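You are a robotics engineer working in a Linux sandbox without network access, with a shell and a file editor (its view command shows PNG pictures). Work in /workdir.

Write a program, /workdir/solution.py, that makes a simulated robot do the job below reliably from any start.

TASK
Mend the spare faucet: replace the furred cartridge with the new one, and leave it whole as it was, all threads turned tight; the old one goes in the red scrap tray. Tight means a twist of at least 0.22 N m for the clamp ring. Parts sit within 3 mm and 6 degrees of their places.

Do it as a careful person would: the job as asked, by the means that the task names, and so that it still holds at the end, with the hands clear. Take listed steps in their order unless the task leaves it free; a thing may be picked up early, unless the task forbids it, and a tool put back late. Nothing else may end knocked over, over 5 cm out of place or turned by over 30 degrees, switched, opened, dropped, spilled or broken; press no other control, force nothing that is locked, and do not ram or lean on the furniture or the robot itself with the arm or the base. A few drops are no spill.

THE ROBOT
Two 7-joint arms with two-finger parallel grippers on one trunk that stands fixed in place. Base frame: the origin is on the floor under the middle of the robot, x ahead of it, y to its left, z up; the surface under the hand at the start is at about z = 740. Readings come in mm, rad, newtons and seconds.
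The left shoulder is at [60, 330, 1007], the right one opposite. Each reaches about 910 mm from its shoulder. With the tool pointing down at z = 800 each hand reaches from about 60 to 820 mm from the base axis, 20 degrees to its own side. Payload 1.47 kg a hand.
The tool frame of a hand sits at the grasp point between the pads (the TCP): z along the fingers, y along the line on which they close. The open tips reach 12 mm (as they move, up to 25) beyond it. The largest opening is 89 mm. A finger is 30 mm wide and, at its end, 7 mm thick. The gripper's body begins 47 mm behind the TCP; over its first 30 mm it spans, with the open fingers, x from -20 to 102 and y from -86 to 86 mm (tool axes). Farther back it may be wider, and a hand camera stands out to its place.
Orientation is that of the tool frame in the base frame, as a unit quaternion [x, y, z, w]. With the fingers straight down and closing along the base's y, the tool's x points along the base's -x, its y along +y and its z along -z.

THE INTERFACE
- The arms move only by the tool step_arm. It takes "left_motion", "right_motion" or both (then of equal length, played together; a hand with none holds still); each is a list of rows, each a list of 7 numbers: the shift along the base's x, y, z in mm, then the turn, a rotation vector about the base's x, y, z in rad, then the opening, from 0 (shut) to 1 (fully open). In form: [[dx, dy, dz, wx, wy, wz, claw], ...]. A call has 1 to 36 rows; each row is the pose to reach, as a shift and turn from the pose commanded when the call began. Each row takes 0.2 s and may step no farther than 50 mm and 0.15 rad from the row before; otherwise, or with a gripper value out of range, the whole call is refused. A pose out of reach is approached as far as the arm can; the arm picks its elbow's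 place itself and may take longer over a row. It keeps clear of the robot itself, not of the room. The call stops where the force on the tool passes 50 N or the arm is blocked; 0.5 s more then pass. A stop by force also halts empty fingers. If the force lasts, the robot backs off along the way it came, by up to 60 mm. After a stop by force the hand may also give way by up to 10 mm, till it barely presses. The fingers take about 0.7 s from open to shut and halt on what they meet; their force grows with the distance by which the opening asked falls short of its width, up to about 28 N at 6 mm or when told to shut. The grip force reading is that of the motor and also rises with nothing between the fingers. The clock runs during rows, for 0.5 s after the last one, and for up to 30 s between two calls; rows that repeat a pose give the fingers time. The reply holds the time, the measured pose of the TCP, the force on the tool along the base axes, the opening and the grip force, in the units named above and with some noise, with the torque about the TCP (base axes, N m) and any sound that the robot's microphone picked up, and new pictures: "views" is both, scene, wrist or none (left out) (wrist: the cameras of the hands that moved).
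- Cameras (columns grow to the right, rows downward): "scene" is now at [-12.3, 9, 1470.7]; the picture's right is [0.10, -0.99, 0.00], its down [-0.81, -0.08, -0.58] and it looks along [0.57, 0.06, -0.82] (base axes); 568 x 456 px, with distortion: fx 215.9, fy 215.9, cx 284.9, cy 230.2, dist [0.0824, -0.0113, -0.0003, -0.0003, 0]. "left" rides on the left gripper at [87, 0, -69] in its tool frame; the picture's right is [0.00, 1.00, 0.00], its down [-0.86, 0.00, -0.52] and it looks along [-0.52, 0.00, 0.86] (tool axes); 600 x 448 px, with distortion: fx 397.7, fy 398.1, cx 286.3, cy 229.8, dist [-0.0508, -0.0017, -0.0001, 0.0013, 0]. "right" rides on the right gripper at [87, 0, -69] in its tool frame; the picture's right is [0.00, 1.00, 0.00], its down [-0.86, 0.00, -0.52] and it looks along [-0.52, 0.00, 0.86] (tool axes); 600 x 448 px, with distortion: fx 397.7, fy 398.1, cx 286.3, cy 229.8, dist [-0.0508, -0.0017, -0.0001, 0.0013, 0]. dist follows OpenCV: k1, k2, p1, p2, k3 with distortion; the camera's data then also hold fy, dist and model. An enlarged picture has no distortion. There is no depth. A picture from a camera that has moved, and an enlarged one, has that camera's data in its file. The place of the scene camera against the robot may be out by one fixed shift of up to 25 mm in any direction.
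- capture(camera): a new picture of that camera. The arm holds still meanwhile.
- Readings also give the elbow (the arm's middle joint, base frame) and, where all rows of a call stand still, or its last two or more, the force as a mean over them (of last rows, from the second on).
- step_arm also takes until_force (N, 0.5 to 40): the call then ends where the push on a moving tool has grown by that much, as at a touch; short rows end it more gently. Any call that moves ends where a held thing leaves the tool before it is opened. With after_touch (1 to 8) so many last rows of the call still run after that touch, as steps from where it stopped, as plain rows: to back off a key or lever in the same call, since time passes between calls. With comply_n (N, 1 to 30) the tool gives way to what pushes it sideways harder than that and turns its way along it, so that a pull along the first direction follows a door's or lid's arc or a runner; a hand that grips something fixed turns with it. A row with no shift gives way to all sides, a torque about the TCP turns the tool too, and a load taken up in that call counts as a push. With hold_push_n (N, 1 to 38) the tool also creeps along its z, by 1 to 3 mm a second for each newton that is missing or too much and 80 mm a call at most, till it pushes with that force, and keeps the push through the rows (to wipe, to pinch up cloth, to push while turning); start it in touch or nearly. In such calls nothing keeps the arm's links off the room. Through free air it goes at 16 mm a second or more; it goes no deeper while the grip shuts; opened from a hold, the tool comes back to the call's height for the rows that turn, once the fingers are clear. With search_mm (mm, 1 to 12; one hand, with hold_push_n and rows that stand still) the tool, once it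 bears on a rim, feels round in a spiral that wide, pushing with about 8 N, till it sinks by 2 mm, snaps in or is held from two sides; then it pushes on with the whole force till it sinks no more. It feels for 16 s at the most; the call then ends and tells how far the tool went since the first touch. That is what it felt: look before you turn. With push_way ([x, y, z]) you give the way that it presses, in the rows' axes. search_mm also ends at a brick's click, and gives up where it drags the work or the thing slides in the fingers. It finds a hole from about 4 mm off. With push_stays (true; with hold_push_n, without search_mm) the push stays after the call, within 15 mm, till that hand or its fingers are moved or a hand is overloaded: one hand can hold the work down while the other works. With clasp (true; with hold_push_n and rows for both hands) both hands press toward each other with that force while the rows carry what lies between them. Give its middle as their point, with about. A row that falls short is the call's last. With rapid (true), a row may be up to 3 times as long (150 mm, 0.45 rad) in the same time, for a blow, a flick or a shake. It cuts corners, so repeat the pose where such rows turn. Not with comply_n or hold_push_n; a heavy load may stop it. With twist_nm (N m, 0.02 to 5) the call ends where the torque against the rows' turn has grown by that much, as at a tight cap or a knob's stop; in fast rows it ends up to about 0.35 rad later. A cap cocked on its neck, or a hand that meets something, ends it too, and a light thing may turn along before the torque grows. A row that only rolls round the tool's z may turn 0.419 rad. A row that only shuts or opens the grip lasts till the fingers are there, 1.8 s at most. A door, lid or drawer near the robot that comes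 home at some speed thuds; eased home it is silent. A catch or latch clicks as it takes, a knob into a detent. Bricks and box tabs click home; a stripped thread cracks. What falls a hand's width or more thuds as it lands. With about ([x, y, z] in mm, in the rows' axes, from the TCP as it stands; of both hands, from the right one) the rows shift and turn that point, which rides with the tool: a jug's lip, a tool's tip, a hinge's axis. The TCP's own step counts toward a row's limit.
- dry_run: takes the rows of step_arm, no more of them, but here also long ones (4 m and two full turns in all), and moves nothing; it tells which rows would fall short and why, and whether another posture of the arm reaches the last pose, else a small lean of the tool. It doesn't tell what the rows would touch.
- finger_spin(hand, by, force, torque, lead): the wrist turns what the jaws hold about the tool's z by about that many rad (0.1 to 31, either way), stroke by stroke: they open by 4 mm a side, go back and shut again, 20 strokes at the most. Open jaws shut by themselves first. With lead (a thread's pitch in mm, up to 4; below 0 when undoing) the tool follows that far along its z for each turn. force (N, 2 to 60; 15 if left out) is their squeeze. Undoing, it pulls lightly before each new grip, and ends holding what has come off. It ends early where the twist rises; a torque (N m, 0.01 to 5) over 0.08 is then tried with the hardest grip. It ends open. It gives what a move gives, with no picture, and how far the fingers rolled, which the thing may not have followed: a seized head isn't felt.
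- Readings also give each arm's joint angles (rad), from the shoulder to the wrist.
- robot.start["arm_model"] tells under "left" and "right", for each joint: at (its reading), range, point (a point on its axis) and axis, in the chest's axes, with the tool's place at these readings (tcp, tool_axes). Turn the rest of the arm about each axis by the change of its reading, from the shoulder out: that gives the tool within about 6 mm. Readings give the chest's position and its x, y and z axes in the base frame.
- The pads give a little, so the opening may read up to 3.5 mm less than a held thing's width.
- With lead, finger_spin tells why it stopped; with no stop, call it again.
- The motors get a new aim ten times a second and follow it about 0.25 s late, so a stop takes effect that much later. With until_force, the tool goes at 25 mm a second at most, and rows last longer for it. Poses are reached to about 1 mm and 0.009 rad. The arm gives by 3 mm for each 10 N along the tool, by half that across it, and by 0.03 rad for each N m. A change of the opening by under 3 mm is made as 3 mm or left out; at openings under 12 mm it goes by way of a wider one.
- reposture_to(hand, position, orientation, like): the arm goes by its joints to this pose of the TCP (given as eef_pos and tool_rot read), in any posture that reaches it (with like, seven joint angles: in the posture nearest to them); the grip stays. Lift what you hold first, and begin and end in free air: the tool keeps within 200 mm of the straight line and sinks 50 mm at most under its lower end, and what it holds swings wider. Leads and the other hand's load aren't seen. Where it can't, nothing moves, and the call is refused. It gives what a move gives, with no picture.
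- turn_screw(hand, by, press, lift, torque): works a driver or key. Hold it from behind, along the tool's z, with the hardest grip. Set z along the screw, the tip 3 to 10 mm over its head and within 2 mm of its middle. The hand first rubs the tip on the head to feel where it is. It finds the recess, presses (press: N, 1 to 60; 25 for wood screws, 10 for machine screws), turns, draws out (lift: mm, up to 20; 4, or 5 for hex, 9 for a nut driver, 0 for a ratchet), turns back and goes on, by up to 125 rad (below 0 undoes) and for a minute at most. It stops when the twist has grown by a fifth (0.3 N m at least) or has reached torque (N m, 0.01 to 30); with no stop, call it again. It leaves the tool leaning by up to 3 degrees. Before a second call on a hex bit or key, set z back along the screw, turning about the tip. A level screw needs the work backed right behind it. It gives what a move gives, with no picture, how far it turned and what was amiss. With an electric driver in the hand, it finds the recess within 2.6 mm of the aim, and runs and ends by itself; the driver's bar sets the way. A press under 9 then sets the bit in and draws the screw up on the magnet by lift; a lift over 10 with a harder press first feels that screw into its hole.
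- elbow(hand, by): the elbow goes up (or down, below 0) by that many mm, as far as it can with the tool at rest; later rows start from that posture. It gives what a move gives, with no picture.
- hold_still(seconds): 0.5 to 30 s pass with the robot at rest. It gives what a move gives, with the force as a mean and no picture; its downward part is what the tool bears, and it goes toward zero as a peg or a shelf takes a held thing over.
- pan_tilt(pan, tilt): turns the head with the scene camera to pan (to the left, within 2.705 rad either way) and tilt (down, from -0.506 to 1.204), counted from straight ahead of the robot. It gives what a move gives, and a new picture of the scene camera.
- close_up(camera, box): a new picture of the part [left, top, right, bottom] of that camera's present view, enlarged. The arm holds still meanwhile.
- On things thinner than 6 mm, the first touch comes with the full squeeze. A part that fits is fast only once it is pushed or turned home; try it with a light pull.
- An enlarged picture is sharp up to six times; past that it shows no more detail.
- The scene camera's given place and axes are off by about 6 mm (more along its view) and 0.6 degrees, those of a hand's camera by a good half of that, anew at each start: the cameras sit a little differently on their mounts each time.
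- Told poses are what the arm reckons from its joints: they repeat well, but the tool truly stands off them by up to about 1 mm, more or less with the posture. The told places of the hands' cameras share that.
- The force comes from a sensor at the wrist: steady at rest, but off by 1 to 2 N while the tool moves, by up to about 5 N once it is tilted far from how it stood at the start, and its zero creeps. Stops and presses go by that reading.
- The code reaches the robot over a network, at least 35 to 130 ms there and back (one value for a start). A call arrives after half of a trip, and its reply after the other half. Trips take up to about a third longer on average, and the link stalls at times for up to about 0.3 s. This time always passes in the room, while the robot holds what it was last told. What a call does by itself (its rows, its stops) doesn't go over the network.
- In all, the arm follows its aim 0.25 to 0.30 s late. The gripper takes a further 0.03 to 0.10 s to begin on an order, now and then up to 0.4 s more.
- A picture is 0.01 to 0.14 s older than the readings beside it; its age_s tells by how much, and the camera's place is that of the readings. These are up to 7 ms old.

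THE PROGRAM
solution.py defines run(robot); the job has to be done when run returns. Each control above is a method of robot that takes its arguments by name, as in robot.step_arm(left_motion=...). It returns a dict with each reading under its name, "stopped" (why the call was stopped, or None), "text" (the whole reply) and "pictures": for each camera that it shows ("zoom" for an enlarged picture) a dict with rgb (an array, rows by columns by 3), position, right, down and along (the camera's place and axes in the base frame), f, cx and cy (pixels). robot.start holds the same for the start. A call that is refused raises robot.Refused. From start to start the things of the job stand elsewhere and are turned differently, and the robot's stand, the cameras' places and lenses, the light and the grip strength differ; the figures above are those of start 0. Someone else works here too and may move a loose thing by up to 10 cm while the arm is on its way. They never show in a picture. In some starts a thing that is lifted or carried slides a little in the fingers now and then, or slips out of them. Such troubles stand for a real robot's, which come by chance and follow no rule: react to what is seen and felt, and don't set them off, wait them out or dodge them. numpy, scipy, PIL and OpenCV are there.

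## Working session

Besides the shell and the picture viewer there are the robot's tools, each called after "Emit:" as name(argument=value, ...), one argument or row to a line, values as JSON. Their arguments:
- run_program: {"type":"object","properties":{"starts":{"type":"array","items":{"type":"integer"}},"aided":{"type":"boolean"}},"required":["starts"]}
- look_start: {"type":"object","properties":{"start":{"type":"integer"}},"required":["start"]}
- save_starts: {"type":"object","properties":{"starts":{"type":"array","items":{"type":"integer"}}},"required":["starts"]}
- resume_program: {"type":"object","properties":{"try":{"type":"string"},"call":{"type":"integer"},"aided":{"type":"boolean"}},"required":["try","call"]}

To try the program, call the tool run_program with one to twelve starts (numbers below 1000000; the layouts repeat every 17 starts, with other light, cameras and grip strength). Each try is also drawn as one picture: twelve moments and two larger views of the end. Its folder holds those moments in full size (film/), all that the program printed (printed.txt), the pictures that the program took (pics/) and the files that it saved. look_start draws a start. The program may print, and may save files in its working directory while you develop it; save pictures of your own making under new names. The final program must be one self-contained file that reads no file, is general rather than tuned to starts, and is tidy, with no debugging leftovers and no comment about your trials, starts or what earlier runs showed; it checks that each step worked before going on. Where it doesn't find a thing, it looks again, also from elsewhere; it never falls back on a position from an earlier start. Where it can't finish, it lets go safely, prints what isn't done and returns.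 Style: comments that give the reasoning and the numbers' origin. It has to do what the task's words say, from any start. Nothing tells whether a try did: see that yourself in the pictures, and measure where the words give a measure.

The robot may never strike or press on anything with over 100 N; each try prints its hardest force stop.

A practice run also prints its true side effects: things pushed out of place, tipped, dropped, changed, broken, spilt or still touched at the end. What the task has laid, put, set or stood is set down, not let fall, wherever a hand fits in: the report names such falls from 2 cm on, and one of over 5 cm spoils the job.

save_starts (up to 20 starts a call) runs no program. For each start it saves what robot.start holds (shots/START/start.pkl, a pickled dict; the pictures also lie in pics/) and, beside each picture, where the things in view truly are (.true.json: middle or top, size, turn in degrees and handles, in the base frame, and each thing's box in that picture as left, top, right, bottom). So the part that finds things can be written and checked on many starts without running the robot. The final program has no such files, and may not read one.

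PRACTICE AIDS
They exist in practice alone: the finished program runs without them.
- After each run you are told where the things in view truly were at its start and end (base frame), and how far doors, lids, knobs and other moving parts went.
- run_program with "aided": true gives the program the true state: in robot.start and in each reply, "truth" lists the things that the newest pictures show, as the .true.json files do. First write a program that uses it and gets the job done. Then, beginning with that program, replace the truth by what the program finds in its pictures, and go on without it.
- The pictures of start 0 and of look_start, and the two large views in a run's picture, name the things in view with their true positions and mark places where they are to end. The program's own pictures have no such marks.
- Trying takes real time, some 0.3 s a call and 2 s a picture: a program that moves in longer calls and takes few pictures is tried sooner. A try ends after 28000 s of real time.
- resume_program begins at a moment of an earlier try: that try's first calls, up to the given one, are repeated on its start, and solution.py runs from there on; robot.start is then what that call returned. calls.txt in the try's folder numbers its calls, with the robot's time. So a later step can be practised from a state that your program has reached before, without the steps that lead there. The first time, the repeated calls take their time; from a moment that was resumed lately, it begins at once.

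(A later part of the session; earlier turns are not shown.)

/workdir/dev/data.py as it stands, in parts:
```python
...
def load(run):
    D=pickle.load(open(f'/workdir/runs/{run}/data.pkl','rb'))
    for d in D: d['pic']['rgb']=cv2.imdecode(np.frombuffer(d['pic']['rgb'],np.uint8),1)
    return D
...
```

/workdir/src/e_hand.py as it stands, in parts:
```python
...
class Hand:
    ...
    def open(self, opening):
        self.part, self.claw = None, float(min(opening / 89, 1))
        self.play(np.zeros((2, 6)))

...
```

```bash
cd /workdir; cat src/h_job.py; cat dev/harness.py; cat dev/x1.py dev/vt.py dev/data.py dev/ed.py
```

```text
# ----------------------------------------------------------------------------------------- the job

class Repair(Handler):
    def __init__(self, robot):
        super().__init__(robot)
        # Seats and resting heights were measured by touch. The cartridge is held by its neck, over the bore's rim.
        cartridge = dict(shape=CARTRIDGE, rests=(ON_FOOT, ON_SIDE), width=25, tips=38, handle=(0, 0, 17), seat=66)
        any_way = (ON_FOOT, ON_TOP, ON_SIDE)
        self.old = Part("furred cartridge", hue=BRASS, **cartridge)
        self.new = Part("new cartridge", hue=BLUE, **cartridge)
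        self.ring = Part("clamp ring", RING, BRASS, any_way, width=47, handle=(0, 0, 8), seat=90, proud=4, pitch=1.5)
        self.dome = Part("dome cover", DOME, None, any_way, width=54, handle=(0, 0, 10), seat=88, proud=1.5, press=31)
        self.lever = Part("lever", LEVER, None, LEVER_RESTS, width=38, handle=(56, 0, 21), seat=124, proud=1, press=0)
        self.tray = Thing("scrap tray", TRAY, RED)
        self.things += [self.old, self.new, self.ring, self.dome, self.lever, self.tray]
        self.faucet.build([self.old, self.ring, self.dome, self.lever])

    def steps(self):
        parts = (self.lever, self.dome, self.ring)
        return ([("find the faucet", self.survey),
                 ("find the new cartridge", partial(self.find, self.new, self.right))]
                + [(f"take off the {part.name}", partial(self.take_off, part)) for part in (*parts, self.old)]
                + [("put the furred cartridge in the scrap tray", self.scrap)]
                + [(f"fit the {part.name}", partial(self.mount, part)) for part in (self.new, *parts[::-1])]
                + [("see that the furred cartridge is still in the tray", self.scrap),
                   ("take the hands away", partial(self.go_home, *self.hands))])

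    def insist(self, step):
        """Every step begins by looking at how things stand, so after a setback it can simply be begun again."""
        for self.setbacks in range(7):
            try:
                if self.setbacks:
                    self.link("hold_still", seconds=2)  # what has fallen comes to rest
                    self.regroup()
                step()
                return True
            except Setback as setback:
                print("Setback:", setback)
        return False

    def let_go(self):
        """Leaves the hands empty and clear; if no place is found for a part, it is set down where it is."""
        if not self.insist(self.regroup):
            for hand in self.hands:
                with suppress(Setback):
                    if hand.part:
                        hand.feel(hand.pose.at_height(self.bench.level))
                    hand.open(hand.opening + SPARE)
                    hand.back_off()

    # ---- getting to know the place

    def survey(self):
        self.view_table()
        self.find(self.faucet, self.right)
        self.touch_table()
        self.calibrate_right()
        self.find(self.faucet, self.right)
        self.calibrate_left()
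        self.view_table(anchor=self.faucet)

    def touch_table(self):
        hand, bench = self.right, self.bench
        spots = bench.places(bench.free, 10)
        gaps = np.minimum(room(bench.free), room(self.relief(CELL) < bench.level + 50) - 70)[cells_of(spots)]
        spot = spots[np.argmax(np.minimum(gaps, 80) - np.maximum(hand.overreach(spots) + 50, 0)
                               - 0.05 * apart(spots, self.faucet.spot) + self.whim(len(spots)))]
        goal = Pose(spot + tip_reach(0) * Z, facing(hand.usual))
        self.travel(hand, goal.moved(30 * Z))
        hand.open(0)
        if not hand.feel(goal.moved(-25 * Z)):
            raise Setback("the table isn't where it was expected")
        # The arm gives by 0.3 mm for each newton.
        bench.level = hand.pose.p[2] - tip_reach(0) + 0.3 * hand.reading("ft_force")[2]
        self.faucet.pose = self.faucet.pose.at_height(bench.level)

    def sight_lever(self, hand, pose):
        """The lever on the faucet, as an uncalibrated camera sees it from this pose of the hand."""
        self.hover(hand, pose)
        lever = self.faucet.pose.moved(self.lever.seat * Z)
        view = hand.look(lever(LEVER.middle), 65)
        sighting = settle(view, LEVER, [lever], 2 * hand.doubt, hand.doubt + 4, Z)
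        if not self.lever.is_in(view, sighting):
            raise Setback("the lever isn't on the faucet where it was seen")
        return view, sighting.pose

    def calibrate_right(self):
        """Views from opposite sides show the camera's shift, views from near and far its turn."""
        hand, top = self.right, self.faucet.pose(self.faucet.shape.cloud[:, 2].max() * Z)
        views = [(0, (0, 0, 60)), (0, (50, 20, 150)), (np.pi, (-40, 25, 150)), (np.pi, (0, 0, 60))]
        seen = [self.sight_lever(hand, Pose(top + shift, facing(hand.usual + about))) for about, shift in views]
        correction, misfit = camera_correction(*zip(*seen), self.bench.level + self.lever.seat)
        if misfit > 0.7:  # three times the usual
            raise Setback("the views of the lever don't agree")
        hand.correction, hand.doubt = correction, 0

    def calibrate_left(self):
        """The left hand needs less precision; one look at the lever, whose place is now known, will do."""
        hand, lever = self.left, self.faucet.pose((self.lever.seat * Z))
        view, seen = self.sight_lever(hand, Pose(lever + (-20, 90, 100), facing(-hand.usual)))
        hand.correction, hand.doubt = hand.correction.moved((lever - seen.p) @ view.told.R), 0

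    # ---- taking apart

    def regrip(self, ring, centre, wrist):
        """Takes the ring afresh, about its axis, with the last joint at this angle."""
        hand = self.right
        hand.open(ring.width + 17)
        hand.spin(hand.wrist - wrist)
        hand.move(Pose(centre, facing(hand.heading)))
        hand.grip(ring.width)

    def unscrew(self, ring):
        """Turns the gripped ring in strokes over the wrist's range until a light pull lifts it."""
        hand, centre, rise = self.right, self.right.pose.p, ring.pitch * 4.9 / (2 * np.pi)
        for _ in range(7):  # the thread has about three turns, which take four strokes
            self.regrip(ring, centre, 2.4)
            if hand.spin(4.9, rise, 0.3, twist_nm=0.9):
                raise Setback("the clamp ring doesn't turn")
            centre = centre + rise * Z
            if not hand.move(hand.pose.moved(8 * Z), 1, until_force=5):
                ring.pose = Pose(hand.pose.p - ring.grasp().p, ring.pose.R)
                return
        raise Setback("the clamp ring doesn't come off")

    def take(self, hand, part):
        """Takes up a part that has just been found."""
        self.grip(hand, part)
        if part.pitch and self.faucet.bears(part) and part.pose.p[2] < self.faucet.pose.p[2] + part.seat + part.proud + 2:
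            self.unscrew(part)
        self.lift(hand, part)

    def take_off(self, part):
        if part in self.faucet.parts:
            self.find(self.faucet, self.right)
            self.faucet.build(self.faucet.parts[:-1])
            part.pose = self.faucet.pose.moved(part.seat * Z)
        self.find(part, self.right)
        if self.faucet.bears(part):  # else it has slipped off, and is taken from where it lies when it is needed
            self.take(self.right, part)
            self.set_down(self.right)

    def fetch(self, hand, part, suits):
        """Ends with the part in this hand in a way that suits; each round that doesn't leaves it better placed."""
        for _ in range(5):
            self.find(part, hand)
            holder = self.nearer(hand, part.pose(part.shape.middle))
            self.take(holder, part)
            if holder is hand and suits():
                return
            if holder is hand and (hand.pose @ hand.held).tilt > np.pi / 4 and self.hand_over():
                holder = self.left
            self.set_down(holder)
        raise Setback(f"no good hold was found on the {part.name}")

    def scrapped(self):
        """Looks whether the furred cartridge is in the tray, clear of its walls' tops."""
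        self.find(self.tray, self.left)
        self.find(self.old, self.left)
        x, y, z = self.tray.pose.inverse(self.old.pose(CARTRIDGE.cloud)).T
        return abs(x.mean()) < 60 and abs(y.mean()) < 70 and z.min() < 10

    def scrap(self):
        if not self.scrapped():
            self.fetch(self.left, self.old, lambda: True)
            self.set_down(self.left, self.tray.pose(4 * Z))
            if not self.scrapped():
                raise Setback("the furred cartridge isn't in the tray")

    # ---- building up

    def holds_well(self):
        """Whether the right hand has its part about in the grasp by which it is mounted."""
        hand = self.right
        grasp = hand.held.inverse
        straight = hand.part.shape.round or abs(attitude(grasp.R)[0]) < 20 * DEG
        return straight and grasp.R[2, 2] < -np.cos(12 * DEG) and apart(grasp(15 * Z), (0, 0)) < 8

    def insert(self, part):
        """Lowers the held part onto its seat and lets go of it."""
        hand, faucet = self.right, self.faucet
        self.travel(hand, hand.pose)
        self.find(faucet, hand)
        seat = faucet.pose((part.seat + part.proud) * Z)
        goal, seen = self.bring(hand, lambda: Pose(seat, self.axes_to_rest(hand, faucet.pose.yaw)))
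        if not seen or not self.holds_well():
            raise Setback(f"the {part.name} has shifted in the fingers")
        self.link.snapped = False
        hand.feel(goal.moved(-4 * Z))
        if hand.pose.p[2] > goal.p[2] + 2:  # it has caught on a rim: the clearances are 0.5 to 1.5 mm
            hand.play(np.zeros((3, 6)), hold_push_n=8, search_mm=3, push_way=[0, 0, -1])
        if hand.pose.p[2] > goal.p[2] + 3:
            raise Setback(f"the {part.name} doesn't go down to its seat")
        part.pose = hand.pose @ hand.held
        hand.open(part.width + SPARE)

    def tighten(self, ring):
        """Screws the ring down until the twist rises, then by small steps to well over the 0.22 N m asked for."""
        hand = self.right
        centre = self.faucet.pose((ring.seat + ring.proud) * Z) + ring.grasp().p
        drop = ring.pitch * 4.4 / (2 * np.pi)
        for stroke in range(9):
            self.regrip(ring, centre - min(stroke * drop, ring.proud - 1) * Z, -2.4)
            if hand.spin(-4.4, -drop - 1, 0.2, twist_nm=0.15):  # 1 mm more presses it into the thread with 3 N
                firm = 0
                for _ in range(12):
                    hand.spin(-0.04)
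                    firm += hand.reading("torque")[2] > 0.38  # a reading is good to 0.1, so two are wanted
                    if firm == 2:
                        hand.open(ring.width + 17)
                        return
        raise Setback("the clamp ring doesn't get tight")

    def press(self, part):
        """Presses a part home with the finger tips on its top, as it would slide through a grip."""
        hand = self.right
        top = part.seat + part.proud + part.shape.cloud[:, 2].max()
        goal = Pose(self.faucet.pose((top + tip_reach(part.press)) * Z), facing(hand.heading))
        hand.move(goal.moved(8 * Z), 10)
        hand.open(part.press)
        hand.feel(goal.moved(-5 * Z))
        for force in (26, 32):  # push fits take up to 24 N
            if not self.link.snapped:
                hand.play(np.zeros((10, 6)), hold_push_n=force)
        hand.back_off()
        if not self.link.snapped:
            raise Setback(f"the {part.name} wasn't heard to snap on")

    def inspect(self, part):
        """Checks a part against its seat, with some margin to the 3 mm and 6 degrees that are allowed."""
        self.find(part, self.right)
        self.find(self.faucet, self.right)
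        off = self.faucet.pose.moved(part.seat * Z).inverse @ part.pose
        if np.linalg.norm(off.p) > 2.4 or off.tilt > 5 * DEG or not part.shape.round and abs(off.yaw) > 3.5 * DEG:
            raise Setback(f"the {part.name} doesn't sit right")

    def mount(self, part):
        self.fetch(self.right, part, self.holds_well)
        self.insert(part)
        if part.pitch:
            self.tighten(part)
        if part.press is not None:
            self.press(part)
        part.pose = self.faucet.pose.moved(part.seat * Z)
        self.inspect(part)
        self.faucet.build(self.faucet.parts + [part])


def run(robot):
    repair = Repair(robot)
    steps = repair.steps()
    while steps and repair.insist(steps[0][1]):
        del steps[0]
    if steps:
        repair.let_go()
        print("Not done:", "; ".join(name for name, _ in steps))


# ================================================================== development harness (not in the final file)
import pickle as _pk, time as _tm, traceback as _tb, builtins as _bi
np.set_printoptions(precision=1, suppress=True, linewidth=200)
_log = open('log.txt', 'w'); _T = {}; _D = []; _R = [None]
_N = {'lever': 'faucet lever', 'faucet': 'spare faucet'}
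def _p(*a):
    t = _R[0].link.now['time'] if _R[0] else 0
    _log.write(f'[{t:.0f}] ' + ' '.join(str(x) for x in a) + '\n'); _log.flush()
def print(*a):
    _p('***', *a); _bi.print(*a)
_call = Link.__call__
def _lc(self, control, **k):
    r = _call(self, control, **k)
    for t in r.get('truth', []) or []: _T[t['name']] = t
    h = [l for l in r['text'].split('\n') if l.startswith('heard') or 'reach' in l or 'search' in l.lower()]
    if h: _p('   ', control, h)
    if r.get('stopped') and 'until_force' not in k and 'twist_nm' not in k: _p('   STOP', r['stopped'][:150])
    return r
Link.__call__ = _lc
def _err(thing, pose):
    t = _T.get(_N.get(thing.name, thing.name))
    if not t or pose is None: return ''
    if 'centre' not in t: return f"err {pose(4 * Z) - t['top']} yaw {(pose.yaw / DEG - t['yaw'] + 90) % 180 - 90:.1f}"
    m = np.array([35, 0, 50.]) if thing.name == 'faucet' else thing.shape.middle
    s = f"err {pose(m) - t['centre']} tilt {pose.tilt / DEG:.1f}/{t['tilt']}"
    return s + ('' if thing.shape.round else f" yaw {wrap(pose.yaw - t['yaw'] * DEG) / DEG:.1f}")
_Q = []
_isin = Thing.is_in
def _ii(self, view, s):
    r = _isin(self, view, s); _Q.append(f'{s.quality:.2f}/{s.count}' + ('' if r else f'!c{view.share_of(self.hue, self.shape, s.pose):.2f}')); return r
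Thing.is_in = _ii
def _wrap(cls, name, after):
    f = getattr(cls, name)
    def g(self, *a, **k):
        t0 = _tm.process_time(); n = len(_Q)
        r = f(self, *a, **k)
        _p(name, after(self, r, *a, **k), *_Q[n:], f'cpu {_tm.process_time() - t0:.1f}'); del _Q[n:]
        return r
    setattr(cls, name, g)
_wrap(Handler, 'confirm', lambda s, r, th, h: f'{th.name} {r} {th.pose.p if th.pose else ""} {_err(th, th.pose)} q {np.round(h.reading("joint angles")[:3], 1)}')
_wrap(Handler, 'search', lambda s, r, th, h, sp, hd: f'{th.name} at {sp[:2]} {hd:.0f} {r} {_err(th, th.pose)}')
_wrap(Handler, 'measure', lambda s, r, h: f'{h.part.name} {r} tcp-in-part {h.held.inverse.p} lean {180 - h.held.tilt / DEG:.1f} {_err(h.part, h.pose @ h.held)}')
_wrap(Handler, 'grip', lambda s, r, h, p: f'{h.side} {p.name} at {h.pose.p} hd {h.heading / DEG:.0f} lean {180 - h.pose.tilt / DEG:.0f} w {h.opening} spare {h.spare}')
_wrap(Handler, 'set_down', lambda s, r, h, sp=None: f'{h.side} at {h.pose.p}')
_wrap(Handler, 'hand_over', lambda s, r: f'{r}')
_wrap(Repair, 'touch_table', lambda s, r: f'{s.bench.level:.2f} at {s.right.pose.p} F {s.right.reading("ft_force")}')
_wrap(Repair, 'calibrate_right', lambda s, r: f'{s.right.correction.p}')
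_wrap(Repair, 'calibrate_left', lambda s, r: f'{s.left.correction.p}')
_wrap(Repair, 'unscrew', lambda s, r, p: f'{s.right.pose.p}')
_wrap(Repair, 'insert', lambda s, r, p: f'{p.name} off seat {s.faucet.pose.inverse(p.pose.p) - p.seat * Z}')
_wrap(Repair, 'tighten', lambda s, r, p: f'wrist {s.right.wrist}')
_wrap(Repair, 'press', lambda s, r, p: f'{p.name} {s.right.pose.p}')
def _insp(s, r, p):
    o = s.faucet.pose.moved(p.seat * Z).inverse @ p.pose
    return f'{p.name} off {o.p} tilt {o.tilt / DEG:.1f} yaw {o.yaw / DEG:.1f}'
_wrap(Repair, 'inspect', _insp)
_look = Handler.look
def _lk(self, hand, thing, point, radius):
    v = _look(self, hand, thing, point, radius)
    import sys
    _D.append(dict(tag=sys._getframe(1).f_code.co_name, name=thing.name, t=self.link.now['time'], side=hand.side, w=hand.opening,
                   tool=(hand.pose.p, hand.pose.R), corr=(hand.correction.p, hand.correction.R), depth=v.depth.astype(np.float16), point=point,
                   prior=(lambda p: p and (p.p, p.R))(hand.pose @ hand.held if thing is hand.part else thing.pose), truth=dict(_T),
                   faucet=self.faucet.pose and (self.faucet.pose.p, self.faucet.pose.R), parts=[p.name for p in self.faucet.parts],
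                   pic=dict(position=v.told.p, right=v.told.R[:, 0], down=v.told.R[:, 1], along=v.told.R[:, 2], f=v.f[0], fy=v.f[1], cx=v.centre[0], cy=v.centre[1],
                            rgb=cv2.imencode('.png', v.rgb)[1].tobytes())))
    return v
Handler.look = _lk
_init = Repair.__init__
def _ri(self, robot):
    _init(self, robot); _R[0] = self
Repair.__init__ = _ri
_run = run
def run(robot):
    try:
        (globals().get('experiment') or _run)(robot)
    except Exception:
        _p('EXC', _tb.format_exc()); _bi.print('EXC', _tb.format_exc()[-300:])
    _p('END cpu', _tm.process_time())
    _pk.dump(_D, open('data.pkl', 'wb'))


def experiment(robot):
    j = Repair(robot); np.set_printoptions(precision=2, suppress=True, linewidth=200)
    def show(h, tag): _p(tag, h.side, h.pose.p.round(), np.array(h.reading('joint angles')), h.reading('elbow'))
    for h in j.hands: show(h, 'start'); h.move(h.home); show(h, 'home')
    def tour(h):
        s = -h.sign
        for p in ((600, -30, 1000), (560, 140, 960), (450, 200, 1000), (400, 0, 1000), (500, -300, 1000), (350, -200, 1000), (600, -30, 1000), (560, 140, 960)):
            try: h.move(Pose((p[0], s * p[1], p[2]), facing(h.usual)))
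            except Setback as e: _p(e)
            show(h, 'tour')
        h.move(h.home); show(h, 'home')
    for h in (j.right, j.left):
        tour(h)
        q = np.array(h.reading('joint angles'))
        if q[1] < 0:
            q[0] = wrap(q[0] + np.pi); q[1] = -q[1]; q[2] = wrap(q[2] + np.pi)
            try:
                r = j.link('reposture_to', hand=h.side, position=h.reading('eef_pos'), orientation=h.reading('tool_rot'), like=[float(a) for a in q])
                show(h, 'flipped'); _p(r['text'][-300:])
            except Setback as e: _p(e)
        tour(h); tour(h)
import sys; sys.path.insert(0,'/workdir/dev')
from data import *
import glob
for f in sorted(glob.glob('/workdir/src/*.py')): exec(compile(open(f).read(),f,'exec'))
np.set_printoptions(precision=2,suppress=True,linewidth=170)
def overlay(view,shape,pose,up=1,im=None):
    if im is None:
        im=cv2.resize(view.rgb,None,fx=up,fy=up,interpolation=cv2.INTER_CUBIC).copy()
        im=(255*(im/255.)**0.75).astype(np.uint8)
    pts,px,n=view.trace(shape,pose,2.0)
    if len(pts):
        off,w=view.match(px,n,max(0.5*view.scale(pose.p),1.5))
        for q,o,ww in zip(px,off,w):
            good=ww>0.4 and abs(o)<max(0.35*view.scale(pose.p),0.8)
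            cv2.circle(im,tuple(np.round(((q+0.5)*up-0.5)*8).astype(int)),10,(0,255,0) if good else (255,0,0),-1,cv2.LINE_AA,3)
    return im
def tpose(t,k=0):
    a=t['yaw']*DEG; c=np.array(t['centre'],float)
    return Pose([*(c[:2]-k*level(a)[:2]),t['foot_top_z'][0]],turn(a*Z))
def mkview(d,corr=Pose()):
    v=View(d['pic'],corr); v.hide(Pose(d['p'],d['R'])(finger_cloud(round(d['w'])))); return v
RUNS=['017_start1','017_start13','017_start15']+[f'018_start{k}' for k in (0,2,5,6,8,9,10,13)]+['020_start10']
import pickle, cv2, numpy as np
def load(run):
    D=pickle.load(open(f'/workdir/runs/{run}/data.pkl','rb'))
    for d in D: d['pic']['rgb']=cv2.imdecode(np.frombuffer(d['pic']['rgb'],np.uint8),1)
    return D
def sheet(items,out='/workdir/dev/m.png',cols=4,scale=0.66):
    g=[]
    for name,rgb in items:
        c=np.zeros((448,600,3),np.uint8); s=min(600/rgb.shape[1],448/rgb.shape[0],1); i=cv2.resize(rgb,None,fx=s,fy=s,interpolation=cv2.INTER_AREA)[:448,:600,::-1]; c[:i.shape[0],:i.shape[1]]=i
        c=cv2.resize(c,None,fx=scale,fy=scale,interpolation=cv2.INTER_AREA)
        cv2.putText(c,name,(3,13),0,0.45,(0,255,255),1); g.append(c)
    while len(g)%cols: g.append(g[0]*0)
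    cv2.imwrite(out,np.vstack([np.hstack(g[k:k+cols]) for k in range(0,len(g),cols)]))
def edit(name, *pairs):
    p='/workdir/src/'+name+'.py' if '/' not in name else name; s=open(p).read()
    for a,b in zip(pairs[::2],pairs[1::2]):
        assert s.count(a)==1,(s.count(a),a)
        s=s.replace(a,b)
    open(p,'w').write(s)
```

```bash
cd /workdir; cut -c1-230 runs/023_start11/log.txt | head -90
```

```text
[21] search faucet at [638.  32.] 0 True err [ 1.  -5.7 -2.9] tilt 0.0/0 yaw -0.1 0.56/1189 cpu 3.0
[25] confirm faucet True [631.3  23.1 740.4] err [ 0.7 -4.9  0.4] tilt 0.0/0 yaw -0.4 q [ 0.6  0.8 -0.2] 0.56/1011 0.56/1016 cpu 1.3
[37] touch_table 740.45 at [499.6 160.6 764.6] F [-0.1, -0.1, 0.5] cpu 0.0
[55] calibrate_right [-0.8 -3.5 -3. ] 0.71/361 0.75/392 0.67/356 0.67/352 cpu 0.9
[62] confirm faucet True [631.   27.9 740.8] err [ 0.4 -0.1  0.8] tilt 0.0/0 yaw -0.3 q [ 0.6  0.8 -0.1] 0.56/969 0.57/982 cpu 0.8
[75] calibrate_left [ 1.2 -1.8 -2.5] 0.75/400 cpu 0.2
[90] confirm faucet True [631.   27.9 741.2] err [ 0.4 -0.1  1.2] tilt 0.0/0 yaw -0.2 q [ 0.6  0.8 -0.1] 0.55/984 cpu 0.4
[92] search new cartridge at [ 613.  -227.5] 0 True err [-0.5  0.5  1. ] tilt 0.4/0 0.70/364 cpu 1.2
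[94] confirm new cartridge True [ 594.8 -217.9  744.7] err [-0.2  0.1  0.7] tilt 0.1/0 q [ 0.4  0.3 -0.2] 0.74/362 cpu 0.1
[99] confirm faucet True [630.8  27.8 740.8] err [ 0.3 -0.2  0.8] tilt 0.0/0 yaw -0.2 q [ 0.6  0.8 -0.1] 0.58/985 cpu 0.4
[100] confirm lever True [631.1  27.6 865.1] err [ 0.4 -0.4  1. ] tilt 0.1/0 yaw -0.4 q [ 0.6  0.7 -0.1] 0.71/348 cpu 0.1
[105] grip right lever at [630.8  27.6 892.5] hd -90 lean 0 w 37.6 spare 22 cpu 0.0
[107]     step_arm ['heard: pop']
[118] measure lever True tcp-in-part [-0.3 -0.3 27.3] lean 0.8 err [ 0.  -1.3  0.4] tilt 0.7/0 yaw -1.2 0.67/236 0.67/236 cpu 0.6
[126] set_down right at [499.4 203.  798.2] cpu 0.7
[133] confirm faucet True [630.8  27.9 740.3] err [ 0.3 -0.1  0.3] tilt 0.0/0 yaw -0.2 q [ 0.6  0.8 -0. ] 0.57/964 cpu 0.3
[134] confirm dome cover True [630.7  27.6 829.1] err [-0.3 -0.4  0.6] tilt 0.0/0 q [ 0.6  0.8 -0. ] 0.83/192 cpu 0.1
[143] grip right dome cover at [630.8  27.7 852.8] hd -90 lean 0 w 54.4 spare 22 cpu 0.1
[145]     step_arm ['heard: pop']
[154] measure dome cover True tcp-in-part [-1.2  0.1 25.1] lean 0.9 err [-0.2 -1.3  0.3] tilt 0.9/0 0.59/249 0.59/249 cpu 0.1
[164] set_down right at [470.4  70.8 794.9] cpu 0.2
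[171] confirm faucet True [631.   27.6 740.1] err [ 0.4 -0.4  0.1] tilt 0.0/0 yaw -0.2 q [ 0.6  0.8 -0. ] 0.60/978 cpu 0.3
[172] confirm clamp ring True [631.5  27.8 830.6] err [ 0.4 -0.2  0.6] tilt 0.5/0 q [ 0.6  0.8 -0.1] 0.62/166 cpu 0.1
[178] grip right clamp ring at [630.7  27.9 856. ] hd -90 lean 0 w 47.2 spare 22 cpu 0.1
[229] unscrew [630.7  27.3 868.7] cpu 0.0
[235]     step_arm ['right hand out of reach, approached as far as the arm can: row 9 (row 9: the arm is stretched; short by 6.0 mm and 0.052 rad)']
[235] *** Setback: the right arm falls short
[239]     step_arm ['right hand out of reach, approached as far as the arm can: row 3 (row 3: the arm is stretched; short by 6.0 mm and 0.0 rad)']
[239] *** Setback: the right arm falls short
[242]     step_arm ['right hand out of reach, approached as far as the arm can: row 2 (row 2: the arm is stretched; short by 5.0 mm and 0.0 rad)']
[242] *** Setback: the right arm falls short
[246]     step_arm ['right hand out of reach, approached as far as the arm can: row 3 (row 3: the arm is stretched; short by 5.0 mm and 0.0 rad)']
[246] *** Setback: the right arm falls short
[250]     step_arm ['right hand out of reach, approached as far as the arm can: row 2 (row 2: the arm is stretched; short by 6.0 mm and 0.0 rad)']
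[250] *** Setback: the right arm falls short
[254]     step_arm ['right hand out of reach, approached as far as the arm can: row 4 (row 4: the arm is stretched; short by 6.0 mm and 0.0 rad)']
[254] *** Setback: the right arm falls short
[258]     step_arm ['right hand out of reach, approached as far as the arm can: row 2 (row 2: the arm is stretched; short by 5.0 mm and 0.0 rad)']
[258] *** Setback: the right arm falls short
[259]     step_arm ['right hand out of reach, approached as far as the arm can: row 2 (row 2: the arm is stretched; short by 5.0 mm and 0.0 rad)']
[259] *** Setback: the right arm falls short
[263]     step_arm ['right hand out of reach, approached as far as the arm can: row 3 (row 3: the arm is stretched; short by 6.0 mm and 0.0 rad)']
[263] *** Setback: the right arm falls short
[267]     step_arm ['right hand out of reach, approached as far as the arm can: row 2 (row 2: the arm is stretched; short by 5.0 mm and 0.0 rad)']
[267] *** Setback: the right arm falls short
[270]     step_arm ['right hand out of reach, approached as far as the arm can: row 2 (row 2: the arm is stretched; short by 6.0 mm and 0.0 rad)']
[270] *** Setback: the right arm falls short
[274]     step_arm ['right hand out of reach, approached as far as the arm can: row 3 (row 3: the arm is stretched; short by 6.0 mm and 0.0 rad)']
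[274] *** Setback: the right arm falls short
[278]     step_arm ['right hand out of reach, approached as far as the arm can: row 2 (row 2: the arm is stretched; short by 5.0 mm and 0.0 rad)']
[278] *** Setback: the right arm falls short
[282]     step_arm ['right hand out of reach, approached as far as the arm can: row 2 (row 2: the arm is stretched; short by 5.0 mm and 0.0 rad)']
[282] *** Setback: the right arm falls short
[319] *** Not done: take off the clamp ring; take off the furred cartridge; put the furred cartridge in the scrap tray; fit the new cartridge; fit the clamp ring; fit the dome cover; fit the lever; see that the furred cartridge is
[319] END cpu 23.466752514
```

```bash
cd /workdir; cut -c1-230 runs/023_start4/log.txt | head -120
```

```text
[22] search faucet at [606. -24.] 0 True err [-2.   0.4 -5.2] tilt 0.0/0 yaw 0.2 0.53/1205 cpu 3.1
[27] confirm faucet True [602.7 -27.5 735.5] err [-1.9  0.8 -4.5] tilt 0.0/0 yaw 0.3 q [ 0.7  0.5 -0.2] 0.57/1059 cpu 0.7
[36] touch_table 740.03 at [499.8 120.4 764.3] F [0.4, -0.1, 0.1] cpu 0.0
[52] calibrate_right [-0.2  2.9 -2.8] 0.83/402 0.76/394 0.76/310 0.71/378 cpu 0.9
[58] confirm faucet True [602.9 -28.3 740. ] err [-1.9 -0.1 -0. ] tilt 0.0/0 yaw -0.2 q [ 0.6  0.5 -0.1] 0.70/994 cpu 0.4
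[68] calibrate_left [-2.8  1.1 -0.4] 0.74/365 cpu 0.2
[82] confirm faucet True [602.5 -27.8 739.1] err [-2.3  0.5 -0.9] tilt 0.0/0 yaw -0.1 q [ 0.6  0.6 -0.2] 0.69/995 cpu 0.4
[85] search new cartridge at [ 556.5 -283.1] 0 True err [-1.6  0.3  1.3] tilt 0.7/0 0.73/365 cpu 1.2
[88] confirm new cartridge True [ 540.4 -270.3  745.1] err [-1.5  0.1  1.1] tilt 0.6/0 q [ 0.4  0.1 -0.3] 0.74/361 cpu 0.1
[91] confirm faucet True [602.8 -27.6 739.6] err [-2.   0.6 -0.4] tilt 0.0/0 yaw -0.0 q [ 0.6  0.5 -0.2] 0.70/996 cpu 0.4
[93] confirm lever True [603.4 -28.  864.2] err [-0.7  0.4  0.5] tilt 0.5/0 yaw -0.2 q [ 0.6  0.5 -0.2] 0.85/390 cpu 0.1
[98] grip right lever at [604.1 -26.8 889.9] hd -83 lean 0 w 37.5 spare 22 cpu 0.0
[99]     step_arm ['heard: pop']
[102]     step_arm ['heard: thud']
[102]    STOP stopped in row 7 (right hand): the held thing left the tool; the commanded pose is now the measured one
[102] *** Setback: the lever slipped out of the fingers
[122] confirm faucet True [603.1 -28.1 740.5] err [-1.7  0.1  0.5] tilt 0.0/0 yaw -0.0 q [ 0.7  0.6 -0.3] 0.70/944 cpu 0.3
[124] search lever at [536.  43.] 0 False  0.29/398!c0.00 0.31/396!c0.00 0.25/396!c0.00 cpu 9.4
[140] search lever at [536.  43.] 3 False  0.34/292!c0.19 0.34/220!c0.00 cpu 8.0
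[164] search lever at [488.7 246.1] 0 False  0.46/396!c0.30 0.31/395!c0.08 cpu 8.8
[179] search lever at [747.4 -48.5] 0 True err [ 330.  -366.1   16.2] tilt 98.8/89 yaw -118.4 0.56/249 cpu 7.3
[188] confirm lever False   q [0.3 1.  0. ] 0.25/268!c0.03 cpu 0.1
[196] search lever at [ 750. -200.] 3 True err [ 285.4 -377.6  -34.3] tilt 13.9/89 yaw -10.1 0.51/215 cpu 7.0
[207]     step_arm ['right hand out of reach, approached as far as the arm can: row 20 (row 20: the arm is stretched; short by 3.0 mm and 0.07 rad)']
[208]     step_arm ['right hand out of reach, approached as far as the arm can: row 2 (row 2: the arm is stretched; short by 3.0 mm and 0.052 rad)']
[209] confirm lever True [ 779.6 -158.4  695.9] err [ 291.  -381.5  -38.3] tilt 14.8/89 yaw -6.2 q [0.2 1.  0.1] 0.38/213 0.50/229 cpu 0.2
[211]     step_arm ['right hand out of reach, approached as far as the arm can: row 4 (row 4: the arm is stretched; short by 20.0 mm and 0.0 rad)']
[211] *** Setback: the right arm falls short
[215]     step_arm ['right hand out of reach, approached as far as the arm can: row 3 (row 3: the arm is stretched; short by 6.0 mm and 0.0 rad)']
[215] *** Setback: the right arm falls short
[219]     step_arm ['right hand out of reach, approached as far as the arm can: row 3 (row 3: the arm is stretched; short by 6.0 mm and 0.0 rad)']
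[219] *** Setback: the right arm falls short
[222]     step_arm ['right hand out of reach, approached as far as the arm can: row 2 (row 2: the arm is stretched; short by 5.0 mm and 0.0 rad)']
[222] *** Setback: the right arm falls short
[226]     step_arm ['right hand out of reach, approached as far as the arm can: row 4 (row 4: the arm is stretched; short by 6.0 mm and 0.0 rad)']
[226] *** Setback: the right arm falls short
[230]     step_arm ['right hand out of reach, approached as far as the arm can: row 2 (row 2: the arm is stretched; short by 5.0 mm and 0.0 rad)']
[230] *** Setback: the right arm falls short
[233]     step_arm ['right hand out of reach, approached as far as the arm can: row 2 (row 2: the arm is stretched; short by 5.0 mm and 0.0 rad)']
[233] *** Setback: the right arm falls short
[234]     step_arm ['right hand out of reach, approached as far as the arm can: row 2 (row 2: the arm is stretched; short by 6.0 mm and 0.0 rad)']
[234] *** Setback: the right arm falls short
[238]     step_arm ['right hand out of reach, approached as far as the arm can: row 3 (row 3: the arm is stretched; short by 6.0 mm and 0.0 rad)']
[238] *** Setback: the right arm falls short
[241]     step_arm ['right hand out of reach, approached as far as the arm can: row 2 (row 2: the arm is stretched; short by 5.0 mm and 0.0 rad)']
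[241] *** Setback: the right arm falls short
[245]     step_arm ['right hand out of reach, approached as far as the arm can: row 2 (row 2: the arm is stretched; short by 5.0 mm and 0.0 rad)']
[245] *** Setback: the right arm falls short
[249]     step_arm ['right hand out of reach, approached as far as the arm can: row 3 (row 3: the arm is stretched; short by 6.0 mm and 0.0 rad)']
[249] *** Setback: the right arm falls short
[252]     step_arm ['right hand out of reach, approached as far as the arm can: row 2 (row 2: the arm is stretched; short by 4.0 mm and 0.0 rad)']
[252] *** Setback: the right arm falls short
[256]     step_arm ['right hand out of reach, approached as far as the arm can: row 2 (row 2: the arm is stretched; short by 6.0 mm and 0.0 rad)']
[256] *** Setback: the right arm falls short
[262]     step_arm ['right hand out of reach, approached as far as the arm can: row 2 (row 2: the arm is stretched; short by 6.0 mm and 0.0 rad)']
[262] *** Not done: take off the dome cover; take off the clamp ring; take off the furred cartridge; put the furred cartridge in the scrap tray; fit the new cartridge; fit the clamp ring; fit the dome cover; fit the lever; see tha
[262] END cpu 68.572579003
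```

```bash
cd /workdir; python3 -c "
import pickle,glob
f=sorted(glob.glob('shots/*/start.pkl'))[0]
s=pickle.load(open(f,'rb'))
import pprint
pprint.pprint(s['arm_model'],width=200)
"; tail -30 runs/023_start11/calls.txt | cut -c1-260 | head -5; grep -n "out of reach" -r runs/023_start11/calls.txt | head -3 | cut -c1-400; sed -n 1,3p runs/023_start11/calls.txt | cut -c1-300; ls runs/023_start11
```

```text
{'left': {'at': [1.43571, -0.42289, -0.85155, 2.06403, -0.31974, 1.37637, -2.44835],
          'axis': [[0.0, 0.0, -1.0], [0.9909, 0.1347, 0.0], [0.0553, -0.4066, -0.9119], [0.5605, 0.7685, -0.3087], [-0.754, 0.6277, 0.1936], [0.6397, 0.7686, -0.0004], [0.0005, 0.0, 1.0]],
          'point': [[60.0, 330.0, 0.0], [60.0, 330.0, 0.0], [43.8, 449.1, 267.2], [87.2, 423.2, 281.4], [372.0, 217.9, 287.3], [372.0, 217.9, 287.3], [430.3, 169.2, 190.2]],
          'range': [[-3.05433, 3.05433], [-2.02458, 2.05949], [-3.05433, 3.05433], [-0.05236, 3.15905], [-3.05433, 3.05433], [-1.65806, 3.10669], [-3.05433, 3.05433]],
          'slides': [False, False, False, False, False, False, False],
          'tcp': [430.3, 169.2, 40.4],
          'tool_axes': [[-1.0, 0.001, 0.0005], [0.001, 1.0, 0.0], [-0.0005, 0.0, -1.0]]},
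 'right': {'at': [1.08193, -0.51156, -0.41068, 2.0649, -0.19722, 1.55195, -2.41938],
           'axis': [[0.0, 0.0, 1.0], [-0.8829, 0.4696, 0.0], [-0.2299, -0.4322, 0.872], [-0.646, 0.7379, 0.1954], [0.7499, 0.6613, -0.0183], [-0.6614, 0.75, -0.0005], [0.0007, 0.0, -1.0]],
           'point': [[60.0, -330.0, 0.0], [60.0, -330.0, 0.0], [-7.4, -456.6, 255.5], [30.8, -429.4, 279.0], [298.7, -213.4, 348.8], [298.7, -213.4, 348.8], [355.8, -163.1, 251.8]],
           'range': [[-3.05433, 3.05433], [-2.02458, 2.05949], [-3.05433, 3.05433], [-0.05236, 3.15905], [-3.05433, 3.05433], [-1.65806, 3.10669], [-3.05433, 3.05433]],
           'slides': [False, False, False, False, False, False, False],
           'tcp': [355.9, -163.1, 102.0],
           'tool_axes': [[-1.0, -0.0006, -0.0007], [-0.0006, 1.0, 0.0], [0.0007, 0.0, -1.0]]}}
126 242.5 s step_arm
127 245.1 s hold_still
128 246.4 s step_arm
129 249.0 s hold_still
130 250.0 s step_arm
1 3.1 s step_arm
2 6.2 s step_arm
3 7.4 s pan_tilt
calls.txt
data.pkl
film
film.png
log.txt
pics
printed.txt
solution.py
```

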